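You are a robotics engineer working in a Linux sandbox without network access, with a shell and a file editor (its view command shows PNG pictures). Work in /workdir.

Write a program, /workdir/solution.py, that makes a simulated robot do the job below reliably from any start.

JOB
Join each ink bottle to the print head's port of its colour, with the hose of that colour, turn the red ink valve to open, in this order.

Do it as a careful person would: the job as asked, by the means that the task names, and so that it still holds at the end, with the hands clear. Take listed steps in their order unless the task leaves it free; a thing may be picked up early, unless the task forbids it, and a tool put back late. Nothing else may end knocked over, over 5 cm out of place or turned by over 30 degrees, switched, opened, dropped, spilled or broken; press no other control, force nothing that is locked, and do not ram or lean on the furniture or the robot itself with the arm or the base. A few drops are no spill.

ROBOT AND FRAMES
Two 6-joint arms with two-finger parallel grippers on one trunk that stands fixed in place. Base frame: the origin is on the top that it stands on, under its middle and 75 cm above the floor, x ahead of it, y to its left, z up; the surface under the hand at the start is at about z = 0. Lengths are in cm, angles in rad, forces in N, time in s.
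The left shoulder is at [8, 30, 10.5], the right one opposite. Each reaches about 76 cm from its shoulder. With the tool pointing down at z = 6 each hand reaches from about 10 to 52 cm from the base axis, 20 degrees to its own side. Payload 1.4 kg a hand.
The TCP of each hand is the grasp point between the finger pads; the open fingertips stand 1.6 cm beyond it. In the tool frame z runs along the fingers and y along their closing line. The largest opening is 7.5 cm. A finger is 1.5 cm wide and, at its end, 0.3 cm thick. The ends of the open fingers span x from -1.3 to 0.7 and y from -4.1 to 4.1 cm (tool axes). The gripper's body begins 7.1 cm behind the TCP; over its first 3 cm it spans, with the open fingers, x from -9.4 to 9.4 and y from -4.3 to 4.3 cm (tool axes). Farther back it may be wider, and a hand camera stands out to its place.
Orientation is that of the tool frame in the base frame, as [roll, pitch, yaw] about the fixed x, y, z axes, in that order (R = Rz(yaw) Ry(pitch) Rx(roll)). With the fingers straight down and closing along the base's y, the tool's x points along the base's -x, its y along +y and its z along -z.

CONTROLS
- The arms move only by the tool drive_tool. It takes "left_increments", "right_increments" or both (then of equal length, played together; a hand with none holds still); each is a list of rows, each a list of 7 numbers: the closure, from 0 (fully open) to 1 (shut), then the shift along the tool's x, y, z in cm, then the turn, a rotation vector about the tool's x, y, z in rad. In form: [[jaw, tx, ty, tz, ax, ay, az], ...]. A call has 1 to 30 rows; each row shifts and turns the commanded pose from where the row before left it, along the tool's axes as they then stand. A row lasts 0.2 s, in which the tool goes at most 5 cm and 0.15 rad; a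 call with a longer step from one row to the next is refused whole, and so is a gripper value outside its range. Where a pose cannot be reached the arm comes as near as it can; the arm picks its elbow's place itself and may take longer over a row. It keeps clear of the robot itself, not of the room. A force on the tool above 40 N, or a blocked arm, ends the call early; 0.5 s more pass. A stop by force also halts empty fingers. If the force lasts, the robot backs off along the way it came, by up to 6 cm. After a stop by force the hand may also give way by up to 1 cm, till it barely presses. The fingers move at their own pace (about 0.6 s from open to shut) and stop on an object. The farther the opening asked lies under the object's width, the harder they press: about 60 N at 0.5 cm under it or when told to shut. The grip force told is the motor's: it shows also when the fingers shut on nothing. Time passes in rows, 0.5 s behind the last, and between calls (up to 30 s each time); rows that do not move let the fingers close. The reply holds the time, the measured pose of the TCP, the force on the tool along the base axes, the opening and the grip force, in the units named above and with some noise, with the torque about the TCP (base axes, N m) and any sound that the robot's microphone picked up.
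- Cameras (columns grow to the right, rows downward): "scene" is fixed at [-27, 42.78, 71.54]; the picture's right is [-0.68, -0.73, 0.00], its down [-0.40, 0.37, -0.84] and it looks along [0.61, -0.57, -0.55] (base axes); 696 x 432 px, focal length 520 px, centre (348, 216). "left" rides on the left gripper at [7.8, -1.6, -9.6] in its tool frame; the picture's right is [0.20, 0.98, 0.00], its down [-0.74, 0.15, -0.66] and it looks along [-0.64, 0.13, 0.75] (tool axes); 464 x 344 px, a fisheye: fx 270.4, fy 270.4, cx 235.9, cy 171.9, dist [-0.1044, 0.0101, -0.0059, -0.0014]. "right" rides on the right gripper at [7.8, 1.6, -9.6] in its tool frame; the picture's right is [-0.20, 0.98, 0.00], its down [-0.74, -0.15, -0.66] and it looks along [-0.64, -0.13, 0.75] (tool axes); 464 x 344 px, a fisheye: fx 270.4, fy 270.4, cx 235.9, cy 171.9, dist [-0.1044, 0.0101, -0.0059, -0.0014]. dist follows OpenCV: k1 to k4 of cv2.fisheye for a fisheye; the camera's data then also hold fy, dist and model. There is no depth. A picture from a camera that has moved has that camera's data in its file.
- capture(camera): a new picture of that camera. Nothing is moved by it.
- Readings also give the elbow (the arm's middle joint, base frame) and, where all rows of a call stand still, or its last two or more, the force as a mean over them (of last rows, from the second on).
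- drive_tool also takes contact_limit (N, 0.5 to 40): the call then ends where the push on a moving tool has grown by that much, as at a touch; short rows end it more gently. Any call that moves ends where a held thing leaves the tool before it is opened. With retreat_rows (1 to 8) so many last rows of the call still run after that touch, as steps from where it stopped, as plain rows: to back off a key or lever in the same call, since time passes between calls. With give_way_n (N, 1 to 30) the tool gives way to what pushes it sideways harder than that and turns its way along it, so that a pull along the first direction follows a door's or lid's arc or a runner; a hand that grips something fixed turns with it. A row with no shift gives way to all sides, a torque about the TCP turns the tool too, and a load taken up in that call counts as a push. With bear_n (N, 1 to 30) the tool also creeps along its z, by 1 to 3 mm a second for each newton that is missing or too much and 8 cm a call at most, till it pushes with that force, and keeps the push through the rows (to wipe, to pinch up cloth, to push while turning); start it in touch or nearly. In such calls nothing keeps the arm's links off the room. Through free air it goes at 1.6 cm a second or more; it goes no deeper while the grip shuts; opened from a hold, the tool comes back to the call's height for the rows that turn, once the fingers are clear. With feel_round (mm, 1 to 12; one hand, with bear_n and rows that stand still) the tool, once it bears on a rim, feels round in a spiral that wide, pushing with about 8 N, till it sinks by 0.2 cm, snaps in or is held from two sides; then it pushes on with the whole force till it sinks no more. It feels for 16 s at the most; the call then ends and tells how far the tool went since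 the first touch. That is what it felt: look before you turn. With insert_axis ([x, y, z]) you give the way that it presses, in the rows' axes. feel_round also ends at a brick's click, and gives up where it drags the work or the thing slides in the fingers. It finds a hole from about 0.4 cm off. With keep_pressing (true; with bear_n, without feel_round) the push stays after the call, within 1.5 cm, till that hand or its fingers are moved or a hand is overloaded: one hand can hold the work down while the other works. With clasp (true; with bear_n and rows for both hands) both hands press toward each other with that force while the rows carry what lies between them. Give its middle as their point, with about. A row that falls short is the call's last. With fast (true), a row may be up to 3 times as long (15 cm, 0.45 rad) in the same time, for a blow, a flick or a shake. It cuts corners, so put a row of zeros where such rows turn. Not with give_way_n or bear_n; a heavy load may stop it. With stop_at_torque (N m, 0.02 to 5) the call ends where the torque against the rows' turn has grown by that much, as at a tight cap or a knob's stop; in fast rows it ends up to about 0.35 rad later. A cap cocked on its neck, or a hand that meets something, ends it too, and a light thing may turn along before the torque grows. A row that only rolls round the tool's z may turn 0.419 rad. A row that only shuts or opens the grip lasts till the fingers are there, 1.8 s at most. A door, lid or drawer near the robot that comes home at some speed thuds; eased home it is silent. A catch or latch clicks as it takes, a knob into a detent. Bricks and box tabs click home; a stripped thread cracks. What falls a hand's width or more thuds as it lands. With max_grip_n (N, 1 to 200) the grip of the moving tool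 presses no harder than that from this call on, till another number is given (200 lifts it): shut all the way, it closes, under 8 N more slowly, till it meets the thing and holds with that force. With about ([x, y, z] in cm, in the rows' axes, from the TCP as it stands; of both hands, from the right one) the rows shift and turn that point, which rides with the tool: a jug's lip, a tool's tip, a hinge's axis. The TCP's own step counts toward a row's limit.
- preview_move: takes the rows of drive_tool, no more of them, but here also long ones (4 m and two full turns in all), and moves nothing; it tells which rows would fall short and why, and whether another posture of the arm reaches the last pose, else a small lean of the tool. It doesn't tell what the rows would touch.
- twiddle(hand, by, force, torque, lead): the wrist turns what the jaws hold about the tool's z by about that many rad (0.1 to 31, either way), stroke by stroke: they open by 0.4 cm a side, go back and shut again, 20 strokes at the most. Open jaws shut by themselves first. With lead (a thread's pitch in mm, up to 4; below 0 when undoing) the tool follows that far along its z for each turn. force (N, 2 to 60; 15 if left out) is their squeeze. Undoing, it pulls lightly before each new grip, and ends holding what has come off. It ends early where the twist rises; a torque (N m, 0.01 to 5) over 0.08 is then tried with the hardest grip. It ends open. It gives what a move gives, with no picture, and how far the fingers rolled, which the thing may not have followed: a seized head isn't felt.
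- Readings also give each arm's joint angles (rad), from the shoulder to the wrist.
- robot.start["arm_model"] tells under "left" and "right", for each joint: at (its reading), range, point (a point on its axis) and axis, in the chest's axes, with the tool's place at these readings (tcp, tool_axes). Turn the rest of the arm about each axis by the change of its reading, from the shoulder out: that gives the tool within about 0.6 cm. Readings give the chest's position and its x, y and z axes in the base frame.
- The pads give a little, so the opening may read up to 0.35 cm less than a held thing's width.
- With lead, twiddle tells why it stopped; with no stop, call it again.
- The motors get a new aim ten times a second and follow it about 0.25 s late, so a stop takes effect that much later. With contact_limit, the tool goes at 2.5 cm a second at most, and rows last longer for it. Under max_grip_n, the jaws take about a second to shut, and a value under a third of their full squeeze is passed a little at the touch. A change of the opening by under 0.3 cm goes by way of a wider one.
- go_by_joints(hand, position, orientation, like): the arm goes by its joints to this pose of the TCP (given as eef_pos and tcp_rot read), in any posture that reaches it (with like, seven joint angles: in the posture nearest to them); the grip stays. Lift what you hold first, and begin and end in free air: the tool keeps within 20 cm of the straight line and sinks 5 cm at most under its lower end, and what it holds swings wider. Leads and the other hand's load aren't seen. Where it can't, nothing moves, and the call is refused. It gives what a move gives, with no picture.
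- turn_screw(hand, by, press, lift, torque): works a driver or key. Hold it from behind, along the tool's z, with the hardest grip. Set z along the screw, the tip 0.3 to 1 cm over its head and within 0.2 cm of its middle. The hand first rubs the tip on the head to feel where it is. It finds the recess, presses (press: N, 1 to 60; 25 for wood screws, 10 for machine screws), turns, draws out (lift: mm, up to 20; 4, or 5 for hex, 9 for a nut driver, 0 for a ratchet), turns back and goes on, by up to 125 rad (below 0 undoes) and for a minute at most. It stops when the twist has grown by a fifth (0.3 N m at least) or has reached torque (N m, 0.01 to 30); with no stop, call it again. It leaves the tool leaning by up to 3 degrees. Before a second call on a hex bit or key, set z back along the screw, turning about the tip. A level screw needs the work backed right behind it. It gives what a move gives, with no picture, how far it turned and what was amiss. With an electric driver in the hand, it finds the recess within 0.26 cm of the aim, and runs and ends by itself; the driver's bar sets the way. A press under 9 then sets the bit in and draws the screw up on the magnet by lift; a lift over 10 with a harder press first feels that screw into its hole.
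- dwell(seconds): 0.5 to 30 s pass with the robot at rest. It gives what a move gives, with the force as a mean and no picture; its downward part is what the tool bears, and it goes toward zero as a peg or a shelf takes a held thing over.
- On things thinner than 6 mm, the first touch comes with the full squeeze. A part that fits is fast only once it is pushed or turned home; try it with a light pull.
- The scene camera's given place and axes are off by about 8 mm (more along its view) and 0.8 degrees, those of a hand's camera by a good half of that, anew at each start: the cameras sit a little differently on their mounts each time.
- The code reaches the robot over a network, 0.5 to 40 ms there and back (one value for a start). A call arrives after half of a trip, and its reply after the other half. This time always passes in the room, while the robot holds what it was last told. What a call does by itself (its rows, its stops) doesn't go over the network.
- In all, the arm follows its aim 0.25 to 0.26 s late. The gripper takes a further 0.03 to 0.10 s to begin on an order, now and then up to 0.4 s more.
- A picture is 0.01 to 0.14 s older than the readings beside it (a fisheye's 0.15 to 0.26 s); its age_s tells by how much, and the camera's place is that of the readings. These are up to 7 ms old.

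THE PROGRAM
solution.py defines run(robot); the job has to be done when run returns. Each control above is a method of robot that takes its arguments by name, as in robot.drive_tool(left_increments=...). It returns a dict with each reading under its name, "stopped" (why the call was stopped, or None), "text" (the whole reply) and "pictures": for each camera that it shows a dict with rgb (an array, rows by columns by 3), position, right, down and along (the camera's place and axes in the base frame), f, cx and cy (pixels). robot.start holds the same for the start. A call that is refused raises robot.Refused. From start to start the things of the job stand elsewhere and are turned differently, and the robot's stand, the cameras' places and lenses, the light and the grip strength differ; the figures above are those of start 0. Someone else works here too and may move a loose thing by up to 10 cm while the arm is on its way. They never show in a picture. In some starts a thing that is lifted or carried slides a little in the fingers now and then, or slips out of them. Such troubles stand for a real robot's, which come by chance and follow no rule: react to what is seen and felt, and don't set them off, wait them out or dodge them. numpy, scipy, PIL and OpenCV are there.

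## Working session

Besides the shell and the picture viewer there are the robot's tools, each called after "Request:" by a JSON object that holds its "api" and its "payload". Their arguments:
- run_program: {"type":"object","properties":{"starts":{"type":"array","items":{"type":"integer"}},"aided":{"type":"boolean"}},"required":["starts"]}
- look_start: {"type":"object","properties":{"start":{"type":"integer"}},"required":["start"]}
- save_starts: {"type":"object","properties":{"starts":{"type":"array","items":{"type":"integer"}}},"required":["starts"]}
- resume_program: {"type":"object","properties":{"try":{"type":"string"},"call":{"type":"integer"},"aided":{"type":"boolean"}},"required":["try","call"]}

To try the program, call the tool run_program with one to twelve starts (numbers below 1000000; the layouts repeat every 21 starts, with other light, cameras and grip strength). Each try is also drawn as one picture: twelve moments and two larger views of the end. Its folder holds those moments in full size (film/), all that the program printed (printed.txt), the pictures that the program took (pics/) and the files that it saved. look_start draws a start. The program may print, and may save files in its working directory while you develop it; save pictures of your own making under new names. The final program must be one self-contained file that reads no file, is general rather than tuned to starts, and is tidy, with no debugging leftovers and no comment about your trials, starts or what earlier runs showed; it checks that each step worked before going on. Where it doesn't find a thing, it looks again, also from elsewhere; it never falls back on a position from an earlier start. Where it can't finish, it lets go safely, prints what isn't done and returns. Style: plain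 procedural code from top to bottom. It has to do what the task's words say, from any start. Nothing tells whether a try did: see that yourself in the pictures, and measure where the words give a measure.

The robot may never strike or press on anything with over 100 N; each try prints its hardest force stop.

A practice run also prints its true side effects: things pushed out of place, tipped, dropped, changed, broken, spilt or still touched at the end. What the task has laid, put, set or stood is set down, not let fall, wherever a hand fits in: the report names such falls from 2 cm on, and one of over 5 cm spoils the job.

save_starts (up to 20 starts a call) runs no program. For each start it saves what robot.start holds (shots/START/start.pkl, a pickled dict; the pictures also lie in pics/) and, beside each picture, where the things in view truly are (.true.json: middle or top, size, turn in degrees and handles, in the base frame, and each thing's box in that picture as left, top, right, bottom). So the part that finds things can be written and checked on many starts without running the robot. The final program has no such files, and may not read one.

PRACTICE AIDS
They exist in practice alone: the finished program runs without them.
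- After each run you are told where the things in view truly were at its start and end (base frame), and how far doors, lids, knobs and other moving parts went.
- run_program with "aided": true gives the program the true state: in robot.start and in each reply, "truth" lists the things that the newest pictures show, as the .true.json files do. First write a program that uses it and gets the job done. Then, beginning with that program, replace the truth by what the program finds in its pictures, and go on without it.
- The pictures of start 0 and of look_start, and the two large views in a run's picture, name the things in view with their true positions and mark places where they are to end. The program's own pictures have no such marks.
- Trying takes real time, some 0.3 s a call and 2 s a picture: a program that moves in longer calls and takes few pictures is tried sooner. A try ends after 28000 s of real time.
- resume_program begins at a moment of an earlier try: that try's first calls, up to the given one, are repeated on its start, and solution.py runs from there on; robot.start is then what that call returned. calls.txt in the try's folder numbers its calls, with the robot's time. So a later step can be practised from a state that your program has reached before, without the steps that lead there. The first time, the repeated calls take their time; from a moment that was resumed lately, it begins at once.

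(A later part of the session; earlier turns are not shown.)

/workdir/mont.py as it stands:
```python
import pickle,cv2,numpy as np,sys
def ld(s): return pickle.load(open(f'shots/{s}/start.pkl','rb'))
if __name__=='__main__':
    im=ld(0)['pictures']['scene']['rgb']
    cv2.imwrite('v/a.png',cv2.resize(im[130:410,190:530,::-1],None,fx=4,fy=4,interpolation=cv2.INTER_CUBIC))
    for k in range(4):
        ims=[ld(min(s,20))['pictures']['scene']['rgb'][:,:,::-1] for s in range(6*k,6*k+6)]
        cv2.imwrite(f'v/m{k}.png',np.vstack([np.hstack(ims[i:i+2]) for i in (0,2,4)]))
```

View /workdir/v/a.png

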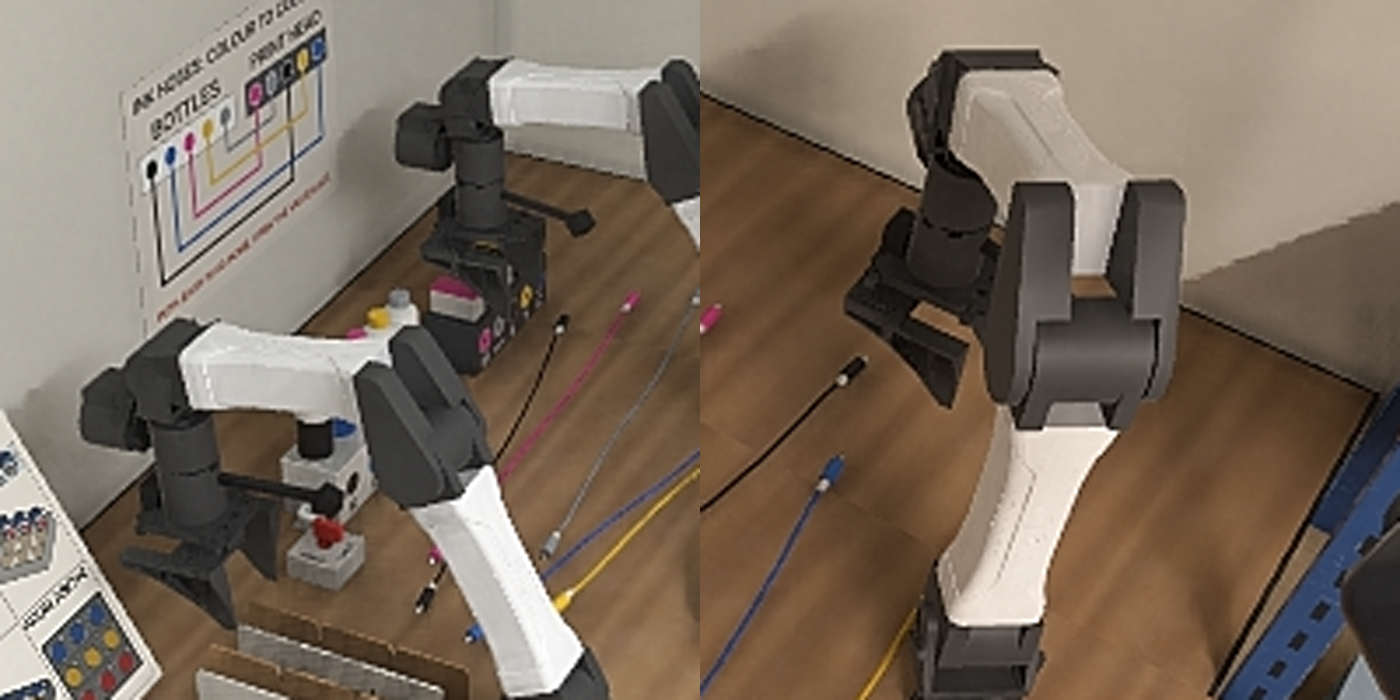

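```bash
cd /workdir; cat > solution.py <<'E'
import numpy as np, pickle, time, os, sys
from scipy.spatial.transform import Rotation as Rot
LOG=[]
def R_of(yaw,tilt):
    return Rot.from_euler('z',yaw,degrees=True).as_matrix()@Rot.from_euler('y',-tilt,degrees=True).as_matrix()@np.diag([-1.,1,-1])
def run(robot):
    print(os.getcwd(),os.listdir('.'),os.path.exists('/workdir/mont.py'),[a for a in dir(robot) if a[0]!='_'])
    s=robot.start
    st=dict(p=np.array(s['right_eef_pos']),R=Rot.from_euler('xyz',s['right_tcp_rot']).as_matrix())
    def go(p,R,jaw=0,**kw):
        p=np.array(p,float)
        rv=Rot.from_matrix(st['R'].T@R).as_rotvec()
        n=int(max(1,np.ceil(np.linalg.norm(p-st['p'])/3),np.ceil(np.linalg.norm(rv)/.12)))
        rows=[];Rc=st['R']
        for i in range(n):
            rows.append([jaw,*(Rc.T@(p-st['p'])/n),*(rv/n)]);Rc=Rc@Rot.from_rotvec(rv/n).as_matrix()
        t=time.time()
        r=robot.drive_tool(right_increments=np.array(rows).tolist(),**kw)
        st['p']=p;st['R']=R
        Rm=Rot.from_euler('xyz',r['right_tcp_rot']).as_matrix()
        print('go',p,'err',np.round(r['right_eef_pos']-p,2),np.round(Rot.from_matrix(Rm@R.T).as_rotvec(degrees=True),1),r['right_ft_force'],r['right_joint angles'],r['stopped'],r['time_s'],list(r['pictures']),round(time.time()-t,1))
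        LOG.append(r)
        return r
    def cap():
        t=time.time();r=robot.capture(camera='right');LOG.append(r);print('cap',time.time()-t,list(r)); return r
    r=go([22,-45,25],R_of(0,0));print(r['text']);print(cap()['text'])
    go([22,-45,25],R_of(0,0))
    go([22,-45,25],R_of(0,0))
    go([28,-42,28],R_of(0,-25));cap()
    go([28,-15,28],R_of(0,-25));cap()
    go([28,3,28],R_of(0,-25));cap()
    go([34,-9,12],R_of(0,20));cap()
    go([40,-9,5.5],R_of(0,20),.8);cap()
    for i in range(6): go([40,-9+.1*(i+1),5.5],R_of(0,20),.8)
    cap()
    for i in range(6): go([40,-8.4,5.5+.1*(i+1)],R_of(0,20),.8)
    cap()
    go([36,-39,10],R_of(0,20),1);cap()
    go([40,-39,5.5],R_of(0,20),.8);cap()
    pickle.dump(LOG,open('log.pkl','wb'))
E
```

```text
(no output)
```

Request:
{"api": "run_program", "payload": {"starts": [0], "aided": true}}

```text
start 0: the program ran to its end; ended at 21 s after 32 calls; force stops 0; side effects: none; picture: runs/003_start0/film.png
truly, at the start (base frame, cm): yellow ink hose middle [22.1, -16.4, 0.3]; yellow hose plug middle [25.5, 11.1, 0.6], turned 173.0 degrees; yellow hose plug middle [19.0, -43.9, 0.6], turned -6.0 degrees; grey ink hose middle [15.9, -20.2, 0.3]; grey hose plug middle [18.9, 7.3, 0.6], turned 173.0 degrees; grey hose plug middle [13.0, -47.8, 0.6], turned -5.0 degrees; blue ink hose middle [34.1, -28.9, 0.4]; blue hose plug middle [28.3, -1.9, 0.6], turned 4.0 degrees; blue hose plug middle [40.1, -55.9, 0.6], turned -173.0 degrees; black ink hose middle [32.4, -28.9, 0.3]; black hose plug middle [34.9, -1.7, 0.6], turned 2.0 degrees; black hose plug middle [32.9, -56.0, 0.6], turned -167.0 degrees; pink ink hose middle [42.8, -29.4, 0.3]; pink hose plug middle [39.9, -1.9, 0.6],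 turned -174.0 degrees; pink hose plug middle [46.0, -56.9, 0.6], turned 9.0 degrees; red ink valve middle [42.7, 10.5, 4.6], turned to 0.0 degrees (shut 0.0, open 90.0)
truly, at the end (base frame, cm): yellow ink hose middle [22.1, -16.4, 0.3]; yellow hose plug middle [25.5, 11.1, 0.6], turned 173.0 degrees; yellow hose plug middle [19.0, -43.9, 0.6], turned -6.0 degrees; grey ink hose middle [15.9, -20.2, 0.3]; grey hose plug middle [18.9, 7.3, 0.6], turned 173.0 degrees; blue ink hose middle [34.1, -29.0, 0.4]; blue hose plug middle [28.2, -2.0, 0.7], turned 5.0 degrees; blue hose plug middle [40.1, -56.0, 0.6], turned -174.0 degrees; black ink hose middle [32.4, -28.9, 0.3]; black hose plug middle [34.9, -1.7, 0.6], turned 2.0 degrees; black hose plug middle [32.9, -56.0, 0.6], turned -167.0 degrees; pink ink hose middle [42.8, -29.4, 0.3]; pink hose plug middle [39.9, -1.9, 0.6], turned -174.0 degrees; pink hose plug middle [46.0, -56.9, 0.6], turned 9.0 degrees; red ink valve middle [42.7, 10.5, 4.6], turned to 0.0 degrees (shut 0.0, open 90.0); long divider middle [32.0, 30.9, 2.8], turned 0.0 degrees
truly, parts that move: red ink valve turns from 0 (shut) to 90 (open) degrees: 0 at the start, 0 to 0 on the way, 0 at the end
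s']
go [40.  -8.9  5.5] err [  0.65 -42.23  -3.36] [ -0.5 -24.8   0.3] [-1.7, 1.2, 0.2] [-0.679, 0.213, 0.0, 2.161, 0.108, 1.115, -0.527] None 9.2 [] 0.3
go [40.  -8.8  5.5] err [  0.75 -42.24  -3.36] [ -0.5 -24.9   0.4] [-1.2, 0.2, 0.4] [-0.675, 0.213, 0.0, 2.161, 0.106, 1.117, -0.525] None 9.9 [] 0.3
go [40.  -8.7  5.5] err [  0.83 -42.27  -3.34] [ -0.5 -24.9   0.4] [-0.2, -0.5, 0.2] [-0.672, 0.213, 0.0, 2.161, 0.105, 1.121, -0.524] None 10.7 [] 0.4
go [40.  -8.6  5.5] err [  0.84 -42.36  -3.34] [ -0.5 -24.9   0.4] [-0.9, -0.9, 0.6] [-0.672, 0.213, 0.0, 2.161, 0.105, 1.119, -0.524] None 11.4 [] 0.6
go [40.  -8.5  5.5] err [  0.9  -42.39  -3.34] [ -0.6 -24.9   0.5] [-0.4, -0.6, 0.0] [-0.668, 0.213, 0.0, 2.161, 0.103, 1.122, -0.52] None 12.1 [] 0.5
go [40.  -8.4  5.5] err [  0.89 -42.48  -3.33] [ -0.6 -24.9   0.5] [0.1, -1.0, 0.9] [-0.668, 0.213, 0.0, 2.161, 0.103, 1.122, -0.52] None 12.8 [] 0.4
cap 0.6716220378875732 ['stopped', 'text', 'taken', 'truth', 'pictures']
go [40.  -8.4  5.6] err [  0.9  -42.47  -3.43] [ -0.6 -24.9   0.5] [0.0, -0.1, 0.8] [-0.668, 0.213, 0.0, 2.161, 0.103, 1.122, -0.52] None 13.6 [] 0.3
go [40.  -8.4  5.7] err [  0.9  -42.46  -3.52] [ -0.6 -24.9   0.5] [1.6, -1.2, 0.1] [-0.668, 0.211, 0.0, 2.161, 0.103, 1.122, -0.52] None 14.3 [] 0.3
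go [40.  -8.4  5.8] err [  0.9  -42.46  -3.6 ] [ -0.6 -24.9   0.5] [0.7, -0.4, -1.5] [-0.668, 0.211, 0.0, 2.161, 0.103, 1.122, -0.52] None 15.0 [] 0.3
go [40.  -8.4  5.9] err [  0.89 -42.47  -3.71] [ -0.6 -24.9   0.5] [1.6, -1.6, -0.3] [-0.668, 0.211, 0.0, 2.161, 0.103, 1.122, -0.52] None 15.7 [] 0.3
go [40.  -8.4  6. ] err [  0.9  -42.49  -3.63] [ -0.7 -25.1   0.4] [2.0, -2.4, -0.1] [-0.668, 0.206, 0.0, 2.161, 0.105, 1.122, -0.52] None 16.5 [] 0.5
go [40.  -8.4  6.1] err [  0.88 -42.48  -3.74] [ -0.7 -25.    0.4] [0.9, -1.0, -0.6] [-0.668, 0.206, 0.0, 2.161, 0.105, 1.122, -0.52] None 17.2 [] 0.3
cap 0.6214315891265869 ['stopped', 'text', 'taken', 'truth', 'pictures']
go [ 36. -39.  10.] err [  0.2  -36.81  -4.61] [  0.7 -23.6   0.1] [0.7, -3.0, 2.3] [-1.126, 0.922, 0.0, 0.853, 0.99, 0.894, -0.991] stopped in row 11 (right hand): the arm was blocked; the commanded pose is now the measured one 19.9 [] 1.5
cap 0.8609480857849121 ['stopped', 'text', 'taken', 'truth', 'pictures']
go [ 40.  -39.    5.5] err [  1.48 -36.95  -2.43] [  0.1 -24.2   0.3] [-3.3, 4.7, 0.0] [-1.038, 1.049, 0.0, 0.719, 0.916, 0.923, -0.888] None 21.1 [] 0.6
cap 0.7380571365356445 ['stopped', 'text', 'taken', 'truth', 'pictures']
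```

```bash
cd /workdir; ls runs/003_start0 runs/003_start0/*/; head -c 5000 runs/003_start0/printed.txt; head -c 1500 runs/003_start0/calls.txt
```

```text
runs/003_start0:
calls.txt
film
film.png
log.pkl
pics
printed.txt
solution.py

runs/003_start0/film/:
00_0s.png
01_0s.png
02_5s.png
03_5s.png
04_11s.png
05_11s.png
06_16s.png
07_16s.png
08_21s.png
09_21s.png
10_21s.png
11_21s.png

runs/003_start0/pics/:
000_left.json
000_left.png
000_right.json
000_right.png
000_scene.json
000_scene.png
002_right.json
002_right.png
006_right.json
006_right.png
008_right.json
008_right.png
011_right.json
011_right.png
013_right.json
013_right.png
015_right.json
015_right.png
023_right.json
023_right.png
031_right.json
031_right.png
033_right.json
033_right.png
036_right.json
036_right.png
/workdir/runs/003_start0 ['.link', 'solution.py', 'printed.txt', 'pics'] True ['Refused', 'start']
go [ 22. -45.  25.] err [-1.58 -4.4  -7.54] [0.1 0.7 0.1] [-0.2, -0.6, -0.9] [-0.796, 0.017, 0.0, 1.613, 1.522, 1.578, -0.798] None 1.1 [] 0.5
time_s: 1.1
left_eef_pos: [39.62, 29.5, 12.15]
left_tcp_rot: [-3.134, -0.009, 3.14]
left_ft_force: [0.1, -0.4, 0.4]
left_torque: [-0.06, -0.02, 0.04]
left_grip_width: 7.49
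left_finger_force: 0.1
left_joint angles: [0.01, 0.433, 0.0, 1.311, 1.407, 1.564, 0.009]
left_elbow: [19.1, 29.89, 34.5]
right_eef_pos: [20.42, -49.4, 17.46]
right_tcp_rot: [3.14, -0.012, -3.14]
right_ft_force: [-0.2, -0.6, -0.9]
right_torque: [-0.04, -0.02, 0.04]
right_grip_width: 7.49
right_finger_force: 0.1
right_joint angles: [-0.796, 0.017, 0.0, 1.613, 1.522, 1.578, -0.798]
right_elbow: [7.7, -31.79, 36.89]
right hand out of reach, approached as far as the arm can: row 3 (row 3: joint 4 at its end (1 is at the shoulder); short by 2.4 cm and 0.0 rad)
right joints allow a turn about the tool's z of: [2.618, -0.873]
chest position: [0.01, 0.0, 10.51]
chest axes: [[1.0, 0.0, 0.0], [0.0, 1.0, 0.0], [0.0, 0.0, 1.0]]
cap 0.8243887424468994 ['stopped', 'text', 'taken', 'truth', 'pictures']
taken
go [ 22. -45.  25.] err [-1.58 -4.4  -7.53] [0.1 0.7 0.1] [0.1, -0.4, -1.4] [-0.796, 0.017, 0.0, 1.613, 1.522, 1.578, -0.798] None 1.9 [] 0.4
go [ 22. -45.  25.] err [-1.58 -4.4  -7.53] [0.1 0.7 0.1] [-1.2, -0.6, -1.8] [-0.796, 0.017, 0.0, 1.613, 1.522, 1.578, -0.798] None 2.6 [] 0.3
go [ 28. -42.  28.] err [ -7.46  -7.28 -10.52] [  0.1 -24.3   0.1] [-0.4, -0.9, -0.6] [-0.789, 0.017, 0.0, 1.613, 1.522, 1.578, -0.792] None 3.3 [] 0.3
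cap 0.6630837917327881 ['stopped', 'text', 'taken', 'truth', 'pictures']
go [ 28. -15.  28.] err [ -7.2  -28.47 -10.3 ] [ -0.4 -25.1   0.1] [0.5, -1.7, 1.5] [-0.607, -0.129, 0.0, 1.738, 1.527, 1.576, -0.609] None 4.5 [] 0.5
cap 0.630683183670044 ['stopped', 'text', 'taken', 'truth', 'pictures']
go [28.  3. 28.] err [ -7.13 -42.41 -10.6 ] [ -0.4 -25.2   0.1] [1.1, -2.4, 0.5] [-0.45, -0.206, 0.0, 1.813, 1.529, 1.576, -0.45] None 5.4 [] 0.4
cap 0.7200760841369629 ['stopped', 'text', 'taken', 'truth', 'pictures']
go [34. -9. 12.] err [ -1.09 -42.37  -5.92] [ -1.5 -25.2   0.4] [-0.5, 0.8, 2.2] [-0.855, -0.061, 0.0, 2.269, 0.337, 1.021, -0.695] None 7.3 [] 0.8
cap 0.6277720928192139 ['stopped', 'text', 'taken', 'truth', 'pictures']
go [40.  -9.   5.5] err [  0.6  -42.19  -3.29] [ -0.5 -24.9   0.3] [-2.8, 1.7, -0.2] [-0.681, 0.211, 0.0, 2.161, 0.108, 1.115, -0.529] None 8.5 [] 0.6
cap 2.4709460735321045 ['stopped', 'text', 'taken', 'truth', 'pictures']
go [40.  -8.9  5.5] err [  0.65 -42.23  -3.36] [ -0.5 -24.8   0.3] [-1.7, 1.2, 0.2] [-0.679, 0.213, 0.0, 2.161, 0.108, 1.115, -0.527] None 9.2 [] 0.3
go [40.  -8.8  5.5] err [  0.75 -42.24  -3.36] [ -0.5 -24.9   0.4] [-1.2, 0.2, 0.4] [-0.675, 0.213, 0.0, 2.161, 0.106, 1.117, -0.525] None 9.9 [] 0.3
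go [40.  -8.7  5.5] err [  0.83 -42.27  -3.34] [ -0.5 -24.9   0.4] [-0.2, -0.5, 0.2] [-0.672, 0.213, 0.0, 2.161, 0.105, 1.121, -0.524] None 10.7 [] 0.4
go [40.  -8.6  5.5] err [  0.84 -42.36  -3.34] [ -0.5 -24.9   0.4] [-0.9, -0.9, 0.6] [-0.672, 0.213, 0.0, 2.161, 0.105, 1.119, -0.524] None 11.4 [] 0.6
go [40.  -8.5  5.5] err [  0.9  -42.39  -3.34] [ -0.6 -24.9   0.5] [-0.4, -0.6, 0.0] [-0.668, 0.213, 0.0, 2.161, 0.103, 1.122, -0.52] None 12.1 [] 0.5
go [40.  -8.4  5.5] err [  0.89 -42.48  -3.33] [ -0.6 -24.9   0.5] [0.1, -1.0, 0.9] [-0.668, 0.213, 0.0, 2.161, 0.103, 1.122, -0.52] None 12.8 [] 0.4
cap 0.6716220378875732 ['stopped', 'text', 'taken', 'truth', 'pictures']
go [40.  -8.4  5.6] err [  0.9  -42.47  -3.43] [ -0.6 -24.9   0.5] [0.0, -0.1, 0.8] [-0.668, 0.213, 0.0, 2.161, 0.103, 1.122, -0.52] None 13.6 [] 0.3
go [40.  -8.4  5.7] err [  0.9  -42.46  -3.52] [ -0.6 -24.9   0.5] [1.6, -1.2, 0.1] [-0.668, 0.211, 0.0, 2.161, 0.103, 1.122, -0.52] None 14.3 [] 0.3
go [40.  -8.4  5.8] err [  0.9  -42.46  -3.6 ] [ -0.6 -24.9   0.5] [0.7, -0.4, -1.5] [-0.668, 0.211, 0.0, 2.161, 0.103, 1.122, -0.52] None 15.0 [] 0.3
go [40.  -8.4  5.9] err [  0.89 -42.47  -3.71] [ -0.6 -24.9   0.5] [1.6, -1.6, -0.3] [-0.668, 0.211, 0.0, 2.161, 0.103, 1.122, -0.52] None 15.7 [] 0.3
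go [40.  -8.4  6. ] err [  0.9  -42.49  -3.63] [ -0.7 -25.1   0.4] [2.0, -2.4, -0.1] [-0.668, 0.206, 0.0, 2.161, 0.105, 1.122, -0.52] None 16.5 [] 0.5
go [40.  -8.4  6.1] err [  0.88 -42.48  -3.74] [ -0.7 -25.    0.4] [0.9, -1.0, -0.6] [-0.668, 0.206, 0.0, 2.161, 0.105, 1.122, -0.52] None 17.2 [] 0.3
cap 0.6214315891265869 ['stopped', 'text', 'taken', 'truth', 'pictures']
go [ 36. -39.  10.] err [  0.2  -36.81  -4.61] [  0.7 -23.6   0.1] [0.7, -3.0, 2.3] [-1.126, 0.922, 0.0, 0.853, 0.99, 0.894, -0.991] stopped in row 11 (right hand): the arm was blocked; the commanded pose is now the measured one 19.9 [] 1.5
cap 0.8609480857849121 ['stopped', 'text', 'taken', 'truth', 'pictures']
go [ 40.  -39.    5.5] err [  1.48 -36.95  -2.43] [  0.1 -24.2   0.3] [-3.3, 4.7, 0.0] [-1.038, 1.049, 0.0, 0.719, 01 1.1 s drive_tool
2 1.1 s capture
3 1.9 s drive_tool
4 2.6 s drive_tool
5 3.3 s drive_tool
6 3.3 s capture
7 4.5 s drive_tool
8 4.5 s capture
9 5.4 s drive_tool
10 5.4 s capture
11 7.3 s drive_tool
12 7.4 s capture
13 8.5 s drive_tool
14 8.5 s capture
15 9.2 s drive_tool
16 9.9 s drive_tool
17 10.7 s drive_tool
18 11.4 s drive_tool
19 12.1 s drive_tool
20 12.8 s drive_tool
21 12.8 s capture
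22 13.6 s drive_tool
23 14.3 s drive_tool
24 15.0 s drive_tool
25 15.7 s drive_tool
26 16.5 s drive_tool
27 17.2 s drive_tool
28 17.2 s capture
29 19.9 s drive_tool
30 19.9 s capture
31 21.1 s drive_tool
32 21.1 s capture
```

```bash
cd /workdir; cat > lib0.py <<'E'
import numpy as np, pickle, time, os, sys
from scipy.spatial.transform import Rotation as Rot
np.set_printoptions(precision=2,suppress=True,linewidth=200)
J=[0,1,3,4,5,6]
def rotm(v):
    a=np.linalg.norm(v)
    if a<1e-12: return np.eye(3)
    k=np.asarray(v)/a;K=np.array([[0,-k[2],k[1]],[k[2],0,-k[0]],[-k[1],k[0],0]])
    return np.eye(3)+np.sin(a)*K+(1-np.cos(a))*K@K
def rotv(R): return Rot.from_matrix(R).as_rotvec()
def R_of(yaw,tilt,side=0):
    return Rot.from_euler('ZYX',[yaw,-tilt,side],degrees=True).as_matrix()@np.diag([-1.,1,-1])
def model(s,h='right'):
    m=s['arm_model'][h];c=np.array(s['chest position'])
    ax=np.array(m['axis'])[J]
    return dict(at=np.array(m['at'])[J],rng=np.array(m['range'])[J],pt=np.array(m['point'])[J]+c,ax=ax/np.linalg.norm(ax,axis=1)[:,None],tcp=np.array(m['tcp'])+c,R=Rot.from_matrix(np.array(m['tool_axes']).T).as_matrix())
def fk(M,q,jac=False):
    R=np.eye(3);t=np.zeros(3);A=[];P=[]
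    for i in range(6):
        A.append(R@M['ax'][i]);P.append(R@M['pt'][i]+t)
        Ri=rotm(M['ax'][i]*(q[i]-M['at'][i]))
        t=t+R@(M['pt'][i]-Ri@M['pt'][i]);R=R@Ri
    p=R@M['tcp']+t
    if jac:
        A=np.array(A);P=np.array(P)
        return p,R@M['R'],np.vstack([np.cross(A,p-P).T,A.T]),P
    return p,R@M['R']
def ik(M,p,R,q=None):
    if q is None:
        a=np.arctan2(p[1]-M['pt'][0][1],p[0]-M['pt'][0][0])*M['ax'][0][2]
        q=np.array([a,.3,1.5,1.,1.57,0])
    q=np.array(q,float)
    for i in range(60):
        pp,RR,Jm,_=fk(M,q,True)
        e=np.r_[p-pp,20*rotv(R@RR.T)];Jm[3:]*=20
        if np.linalg.norm(e)<1e-3: break
        d=np.linalg.solve(Jm.T@Jm+.5*np.eye(6),Jm.T@e)
        q=np.clip(q+d*min(1,.4/np.abs(d).max()),M['rng'][:,0]+.03,M['rng'][:,1]-.03)
    return q,np.linalg.norm(e)
class Arm:
    def __init__(s,robot,h='right'):
        s.robot=robot;s.h=h;s.r=robot.start
        s.M=model(s.r if 'arm_model' in s.r else pickle.load(open('/workdir/shots/0/start.pkl','rb')),h);s.LOG=[];s.p,s.R=s.meas();s.jaw=0
    def meas(s): return np.array(s.r[s.h+'_eef_pos']),Rot.from_euler('xyz',s.r[s.h+'_tcp_rot']).as_matrix()
    def q(s): return np.array(s.r[s.h+'_joint angles'])[J]
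    def go(s,p,R,jaw=None,step=3,hold=0,quiet=False,**kw):
        if jaw is not None: s.jaw=jaw
        p=np.array(p,float);rv=rotv(s.R.T@R)
        n=int(max(1,np.ceil(np.linalg.norm(p-s.p)/step),np.ceil(np.linalg.norm(rv)/.12)))
        rows=[];Rc=s.R;q=s.q()
        for i in range(n):
            rows.append([s.jaw,*(Rc.T@(p-s.p)/n),*(rv/n)]);Rc=Rc@rotm(rv/n)
            q,e=ik(s.M,s.p+(p-s.p)*(i+1)/n,Rc,q)
            if e>.05: print('UNREACH',p,i,q);return None
        rows+=[[s.jaw,0,0,0,0,0,0]]*hold
        t=time.time()
        s.r=r=s.robot.drive_tool(**{s.h+'_increments':np.array(rows).tolist()},**kw)
        s.p=p;s.R=R
        pm,Rm=s.meas()
        if not quiet: print('go',p,'err',pm-p,np.degrees(rotv(Rm@R.T)),'dq',np.degrees(s.q()-q),r[s.h+'_ft_force'],r[s.h+'_grip_width'],r['stopped'] or '',s.extra())
        s.LOG.append(dict(kind='go',r=r,p=p,R=R,q=q))
        if r['stopped']: s.p,s.R=pm,Rm
        return r
    def extra(s): return [l for l in s.r['text'].split('\n') if not l.startswith(('time_s','left_','right_','chest')) and 'joints allow' not in l]
    def cap(s,cam=None,tag=''):
        r=s.robot.capture(camera=cam or s.h);s.LOG.append(dict(kind='cap',c=r,r=s.r,cam=cam or s.h,tag=tag));return r
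    def save(s): pickle.dump(s.LOG,open('log.pkl','wb'))
E
cat > solution.py <<'E'
import sys; sys.path.insert(0,'/workdir')
from lib0 import *
def run(robot):
    A=Arm(robot);go=A.go;cap=A.cap
    for p,R in [([24,-45,15],R_of(0,0)),([27,-22,15],R_of(0,0)),([24,0,15],R_of(0,0)),([30,5,14],R_of(0,10)),([34,-9,12],R_of(0,20))]:
        go(p,R,hold=1);cap()
    go([40,-9,5.5],R_of(0,20),.8,hold=1);cap()
    for i in range(6): go([40,-9+.1*(i+1),5.5],R_of(0,20),.8)
    cap()
    for i in range(8): go([40,-8.4,5.5+.1*(i+1)],R_of(0,20),.8)
    cap()
    go([36,-39,10],R_of(0,20),1,hold=1);cap()
    go([40,-39,5.5],R_of(0,20),.8,hold=1);cap()
    A.save()
E
```

```text
(no output)
```

Request:
{"api": "run_program", "payload": {"starts": [0], "aided": true}}

```text
start 0: the program ran to its end; ended at 24 s after 31 calls; force stops 0; side effects: none; picture: runs/004_start0/film.png
truly, at the start (base frame, cm): yellow ink hose middle [22.1, -16.4, 0.3]; yellow hose plug middle [25.5, 11.1, 0.6], turned 173.0 degrees; yellow hose plug middle [19.0, -43.9, 0.6], turned -6.0 degrees; grey ink hose middle [15.9, -20.2, 0.3]; grey hose plug middle [18.9, 7.3, 0.6], turned 173.0 degrees; grey hose plug middle [13.0, -47.8, 0.6], turned -5.0 degrees; blue ink hose middle [34.1, -28.9, 0.4]; blue hose plug middle [28.3, -1.9, 0.6], turned 4.0 degrees; blue hose plug middle [40.1, -55.9, 0.6], turned -173.0 degrees; black ink hose middle [32.4, -28.9, 0.3]; black hose plug middle [34.9, -1.7, 0.6], turned 2.0 degrees; black hose plug middle [32.9, -56.0, 0.6], turned -167.0 degrees; pink ink hose middle [42.8, -29.4, 0.3]; pink hose plug middle [39.9, -1.9, 0.6], turned -174.0 degrees; pink hose plug middle [46.0, -56.9, 0.6], turned 9.0 degrees; red ink valve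 middle [42.7, 10.5, 4.6], turned to 0.0 degrees (shut 0.0, open 90.0)
truly, at the end (base frame, cm): yellow ink hose middle [22.1, -16.4, 0.3]; yellow hose plug middle [25.5, 11.1, 0.6], turned 173.0 degrees; grey ink hose middle [15.9, -20.2, 0.3]; grey hose plug middle [18.9, 7.3, 0.6], turned 173.0 degrees; blue ink hose middle [34.1, -28.9, 0.4]; blue hose plug middle [28.3, -1.9, 0.6], turned 4.0 degrees; blue hose plug middle [40.1, -55.9, 0.6], turned -173.0 degrees; black ink hose middle [32.4, -28.9, 0.3]; black hose plug middle [34.9, -1.7, 0.6], turned 2.0 degrees; black hose plug middle [32.9, -56.0, 0.6], turned -167.0 degrees; pink ink hose middle [42.8, -29.4, 0.3]; pink hose plug middle [39.9, -1.9, 0.6], turned -174.0 degrees; pink hose plug middle [46.0, -56.9, 0.6], turned 9.0 degrees; red ink valve middle [42.7, 10.5, 4.6], turned to 0.0 degrees (shut 0.0, open 90.0); long divider middle [32.0, 30.9, 2.8], turned 0.0 degrees; short divider middle [32.0, 27.3, 2.8], turned 0.0 degrees
truly, parts that move: red ink valve turns from 0 (shut) to 90 (open) degrees: 0 at the start, 0 to 0 on the way, 0 at the end
63  0.54 -0.41 -0.39 -0.15] [-1.9, -3.0, -1.7] 7.49  []
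UNREACH [30.  5. 14.] 2 [0.94 0.67 0.85 1.51 1.71 0.94]
go [34. -9. 12.] err [-0.09  0.38 -0.25] [-0.2   0.98  0.19] dq [ 0.33  1.3  -1.07  0.8  -0.41  0.27] [1.2, 1.7, 0.2] 7.49  []
go [40.  -9.   5.5] err [-0.53 -0.18  0.13] [-0.46  0.4   0.04] dq [ 0.26 -0.73  0.6   0.7   0.3   0.2 ] [-3.0, -1.1, -0.9] 1.48  []
go [40.  -8.9  5.5] err [-0.37 -0.17  0.13] [-0.36  0.29 -0.04] dq [ 0.13 -0.51  0.37  0.62  0.27  0.08] [-2.4, -1.2, -0.7] 1.48  []
go [40.  -8.8  5.5] err [-0.36 -0.16  0.13] [-0.36  0.18  0.08] dq [ 0.12 -0.46  0.32  0.55  0.23 -0.04] [-0.3, 0.1, -0.7] 1.48  []
go [40.  -8.7  5.5] err [-0.25 -0.22  0.13] [-0.36  0.18  0.08] dq [-0.   -0.47  0.32  0.47  0.19 -0.05] [-2.3, -1.3, -0.3] 1.48  []
go [40.  -8.6  5.5] err [-0.3  -0.28  0.1 ] [-0.36  0.17  0.19] dq [-0.01 -0.59  0.5   0.4   0.16 -0.17] [-2.4, -1.8, -0.5] 1.48  []
go [40.  -8.5  5.5] err [-0.21 -0.21  0.13] [-0.3   0.12  0.21] dq [-0.02 -0.43  0.27  0.32  0.12 -0.29] [-2.7, -2.5, -1.1] 1.48  []
go [40.  -8.4  5.5] err [-0.16 -0.28  0.17] [-0.19  0.    0.19] dq [-0.14 -0.56  0.34  0.25  0.09 -0.41] [-2.9, -0.7, -0.2] 1.48  []
go [40.  -8.4  5.6] err [-0.11 -0.29  0.08] [-0.19  0.    0.19] dq [-0.14 -0.51  0.51  0.04  0.09 -0.41] [-0.9, -1.4, -0.1] 1.48  []
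go [40.  -8.4  5.7] err [-0.08 -0.23  0.05] [-0.19 -0.11  0.25] dq [-0.14 -0.47  0.51 -0.18  0.09 -0.41] [-2.4, -1.5, -0.6] 1.48  []
go [40.  -8.4  5.8] err [-0.1  -0.22 -0.04] [-0.09 -0.11  0.29] dq [-0.14 -0.42  0.68 -0.28  0.09 -0.35] [-2.0, -3.0, -0.9] 1.48  []
go [40.  -8.4  5.9] err [-0.08 -0.24 -0.03] [-0.09 -0.11  0.17] dq [-0.14 -0.38  0.5  -0.26  0.09 -0.41] [-2.9, -1.1, -0.4] 1.48  []
go [40.  -8.4  6. ] err [-0.07 -0.19 -0.06] [-0.09 -0.11  0.17] dq [-0.14 -0.34  0.62 -0.31  0.09 -0.35] [-2.7, -1.9, -1.4] 1.48  []
go [40.  -8.4  6.1] err [-0.09 -0.18 -0.09] [-0.09 -0.11  0.17] dq [-0.14 -0.3   0.68 -0.41  0.09 -0.35] [-1.4, -1.3, -1.1] 1.48  []
go [40.  -8.4  6.2] err [-0.06 -0.19 -0.13] [-0.19  0.    0.14] dq [-0.14 -0.26  0.62 -0.45  0.09 -0.35] [-2.0, -2.2, -1.7] 1.48  []
go [40.  -8.4  6.3] err [-0.07 -0.19 -0.12] [-0.19  0.    0.25] dq [-0.14 -0.22  0.63 -0.38  0.09 -0.35] [-1.6, -1.8, -1.5] 1.48  []
go [ 36. -39.  10.] err [-0.16  0.11 -0.34] [-0.36  0.18 -0.09] dq [ 0.26 -0.31  1.01 -0.73  0.55  0.3 ] [-0.5, 1.7, -0.7] 0.0  []
go [ 40.  -39.    5.5] err [-0.56  0.03 -0.12] [ 0.19  0.23 -0.02] dq [-0.3  -0.73  1.16  0.01 -0.13 -0.16] [-1.6, -0.5, -0.4] 1.48  []
```

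```bash
cd /workdir; cat > show.py <<'E'
import sys,pickle,cv2,numpy as np
def grid(ims,n,path='v/a.png'):
    ims=list(ims)
    while len(ims)%n: ims.append(ims[0]*0)
    cv2.imwrite(path,np.vstack([np.hstack(ims[i:i+n]) for i in range(0,len(ims),n)])[:,:,::-1])
def caps(run):
    return [e for e in pickle.load(open(f'runs/{run}/log.pkl','rb')) if e['kind']=='cap']
def pic(e): return e['c']['pictures'][e['cam']]
def up(im,f): return cv2.resize(im,None,fx=f,fy=f,interpolation=cv2.INTER_CUBIC)
if __name__=='__main__':
    C=caps(sys.argv[1]); idx=eval(sys.argv[2]) if len(sys.argv)>2 else range(len(C))
    grid([pic(C[i])['rgb'] for i in idx if C[i]['cam']!='scene'],3)
E
python3 show.py 004_start0; head -4 runs/004_start0/printed.txt
```

```text
go [ 24. -45.  15.] err [-0.19 -0.1  -0.52] [0.32 0.69 0.09] dq [-0.27  0.3   0.97 -0.56  0.13 -0.38] [0.0, -0.8, -0.9] 7.49  []
go [ 27. -22.  15.] err [-0.25  0.02 -0.03] [0.61 0.   0.02] dq [-0.18 -0.58  0.66 -0.17 -0.5  -0.18] [-1.6, -1.0, -2.6] 7.49  []
go [24.  0. 15.] err [-0.1  -0.02  0.13] [0.72 0.   0.09] dq [-0.04 -0.63  0.54 -0.41 -0.39 -0.15] [-1.9, -3.0, -1.7] 7.49  []
UNREACH [30.  5. 14.] 2 [0.94 0.67 0.85 1.51 1.71 0.94]
```

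View /workdir/v/a.png

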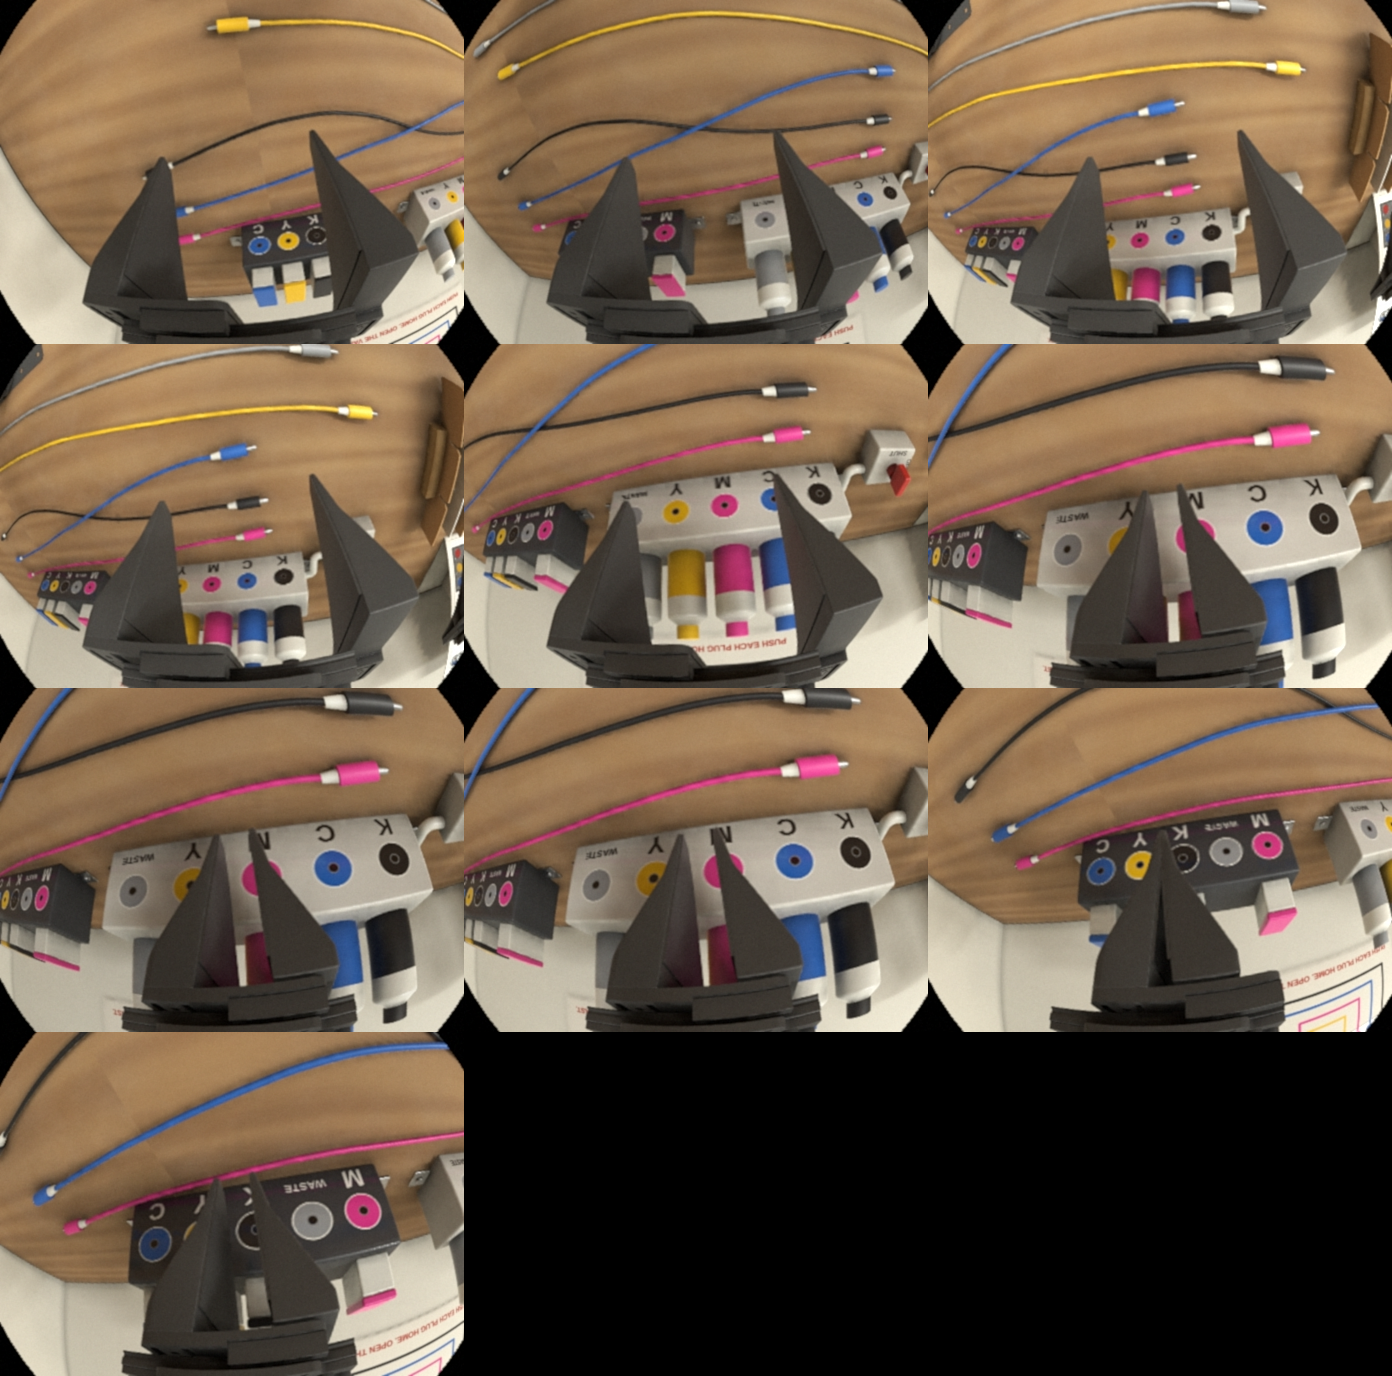

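```bash
cd /workdir; cat > vis0.py <<'E'
import numpy as np,cv2
from lib0 import *
def cam_of(p):
    R=np.array([p['right'],p['down'],p['along']]).T
    return dict(R=Rot.from_matrix(R).as_matrix(),t=np.array(p['position'],float),f=p['f'],c=np.array([p['cx'],p['cy']]),k=p.get('dist'))
def proj(c,P):
    X=(np.asarray(P)-c['t'])@c['R']
    if c['k'] is None: return X[...,:2]/X[...,2:]*c['f']+c['c']
    r=np.hypot(X[...,0],X[...,1])+1e-9;a=np.arctan2(r,X[...,2]);a=np.minimum(a,1.25);k=c['k'];a2=a*a
    d=a*(1+a2*(k[0]+a2*(k[1]+a2*(k[2]+a2*k[3]))))
    return X[...,:2]*(c['f']*d/r)[...,None]+c['c']
def ray(c,uv):
    x=(np.asarray(uv,float)-c['c'])/c['f'];d=np.hypot(x[...,0],x[...,1])+1e-9;a=d.copy();k=c['k']
    for i in range(25):
        a2=np.minimum(a*a,1.6);a=d/(1+a2*(k[0]+a2*(k[1]+a2*(k[2]+a2*k[3]))))
    return np.concatenate([x*(np.sin(a)/d)[...,None],np.cos(a)[...,None]],-1)@c['R'].T
def sample(im,c,P):
    uv=proj(c,P).astype(np.float32);return cv2.remap(im,uv[...,0],uv[...,1],cv2.INTER_CUBIC)
E
python3 - <<'E'
from show import *;from vis0 import *
C=caps('004_start0')
e=C[6];p=pic(e);c=cam_of(p)
ys,zs=np.meshgrid(np.arange(5,-23,-.02),np.arange(8,-1,-.02))
a=sample(p['rgb'],c,np.stack([ys*0+45.2,ys,zs],-1))
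ys,xs=np.meshgrid(np.arange(4,-10,-.01),np.arange(41.5,33,-.01))
b=sample(p['rgb'],c,np.stack([xs,ys,ys*0+.65],-1))
e=C[9];p=pic(e);c=cam_of(p)
ys,zs=np.meshgrid(np.arange(-25,-53,-.02),np.arange(7,0,-.02))
d=sample(p['rgb'],c,np.stack([ys*0+45.2,ys,zs],-1))
cv2.imwrite('v/a.png',np.vstack([a,b,d])[:,:,::-1])
for e in C[:7]:
    p=pic(e);c=cam_of(p)
    print([(t['name'][:3],(np.reshape(t['box'],(2,2)).mean(0)-proj(c,t['centre'])).round(0).tolist()) for t in e['c']['truth'] if 'plug' in t['name'] and 'box' in t])
print(C[6]['c']['truth'][:3])
for e in C:
    r=e['r'];R=Rot.from_euler('xyz',r['right_tcp_rot']).as_matrix();c=cam_of(pic(e))
    print(R.T@(c['t']-r['right_eef_pos']),np.degrees(rotv(R.T@c['R'])))
E
```

```text
[]
[]
[]
[]
[]
[]
[]
[{'name': 'yellow ink hose', 'centre': [22.1, -16.4, 0.3], 'corners': [[19.2, -41.8, 0.6], [19.2, -41.8, 0.6], [25.2, 9.0, 0.6], [25.2, 9.0, 0.6]], 'top_z': 0.6}, {'name': 'yellow hose plug', 'centre': [25.5, 11.1, 0.6], 'size': [1.3, 1.3, 4.6], 'yaw': 173.0, 'tilt': 90, 'foot_top_z': [-0.1, 1.4]}, {'name': 'yellow hose plug', 'centre': [19.0, -43.9, 0.6], 'size': [1.3, 1.3, 4.6], 'yaw': -6.0, 'tilt': 90, 'foot_top_z': [-0.1, 1.4]}]
[ 7.84  1.68 -9.63] [-29.48 -36.31  96.85]
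[ 7.81  1.67 -9.6 ] [-29.45 -36.34  96.77]
[ 7.84  1.67 -9.64] [-29.42 -36.33  96.79]
[ 7.84  1.67 -9.64] [-29.42 -36.33  96.79]
[ 7.84  1.65 -9.62] [-29.5  -36.28  96.75]
[ 7.85  1.66 -9.62] [-29.51 -36.34  96.8 ]
[ 7.82  1.65 -9.63] [-29.46 -36.28  96.73]
[ 7.87  1.68 -9.63] [-29.49 -36.33  96.83]
[ 7.87  1.63 -9.63] [-29.51 -36.28  96.79]
[ 7.83  1.65 -9.63] [-29.49 -36.28  96.78]
```

View /workdir/v/a.png

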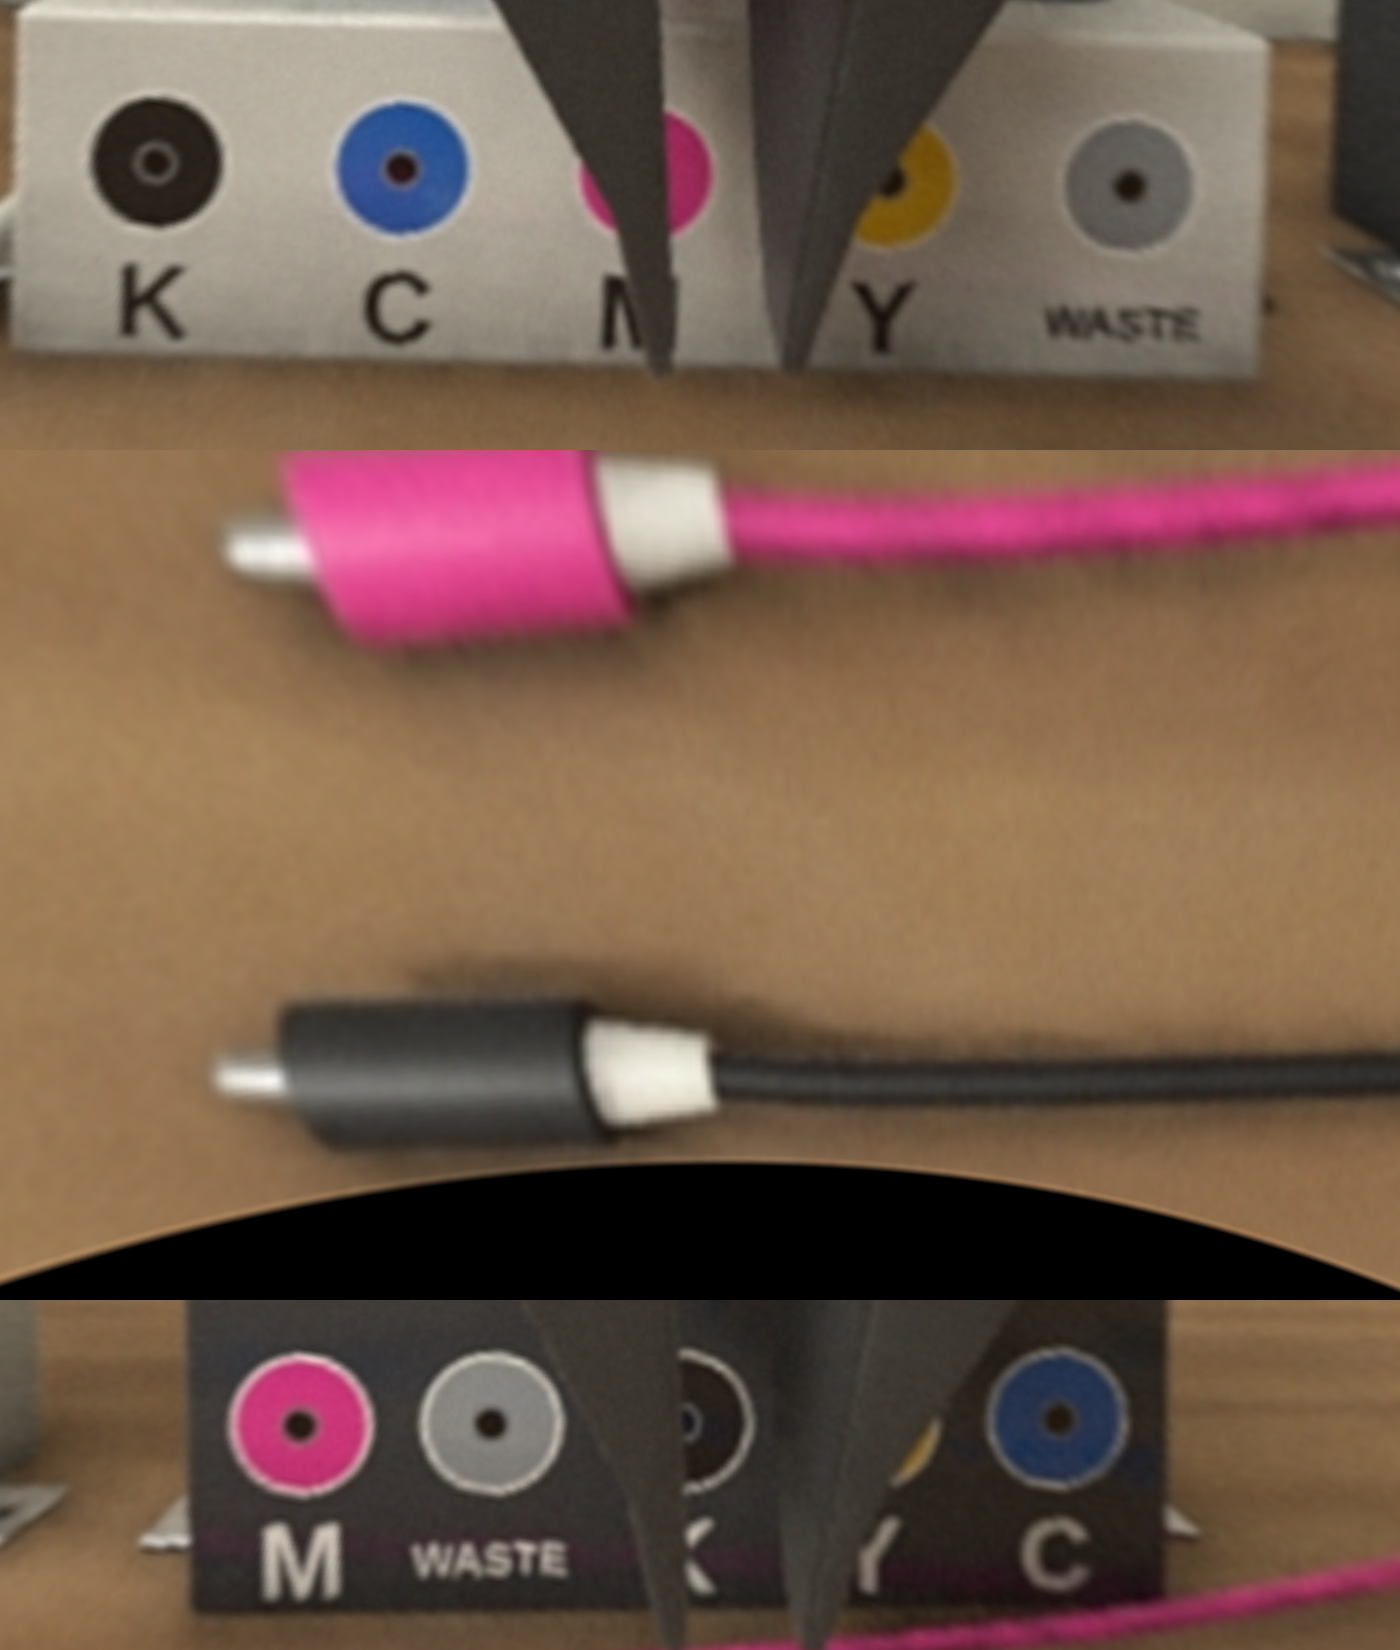

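```bash
cd /workdir; cat > solution.py <<'E'
import sys; sys.path.insert(0,'/workdir')
from lib0 import *
def run(robot):
    A=Arm(robot);go=A.go;cap=A.cap
    go([27,-22,13],R_of(20,10),1,hold=2);cap()
    R=R_of(92,20)
    tip=np.array([34.9,-1.9,0.0])
    at=lambda z: tip+[0,0,z]-R@[-.3,0,1.6]
    go(at(8),R,.6,hold=1);cap()
    go(at(2.5),R,hold=1);cap()
    for z in (1.5,1.0,.6,.3,0,-.3,-.6,-.9): go(at(z),R,hold=1)
    cap()
    go(at(-.3),R,hold=1)
    go(A.p,R,1);cap()
    go(at(5),R,hold=1);cap()
    go([38,-1,6.5],R_of(0,20),hold=1);cap()
    go([41,.6,5.],R_of(0,20),hold=1);cap();cap('scene')
    go([41,.6,5.],R_of(0,10),hold=1);cap()
    go([38,.6,5.],R_of(0,30),hold=1);cap()
    A.save()
E
```

```text
(no output)
```

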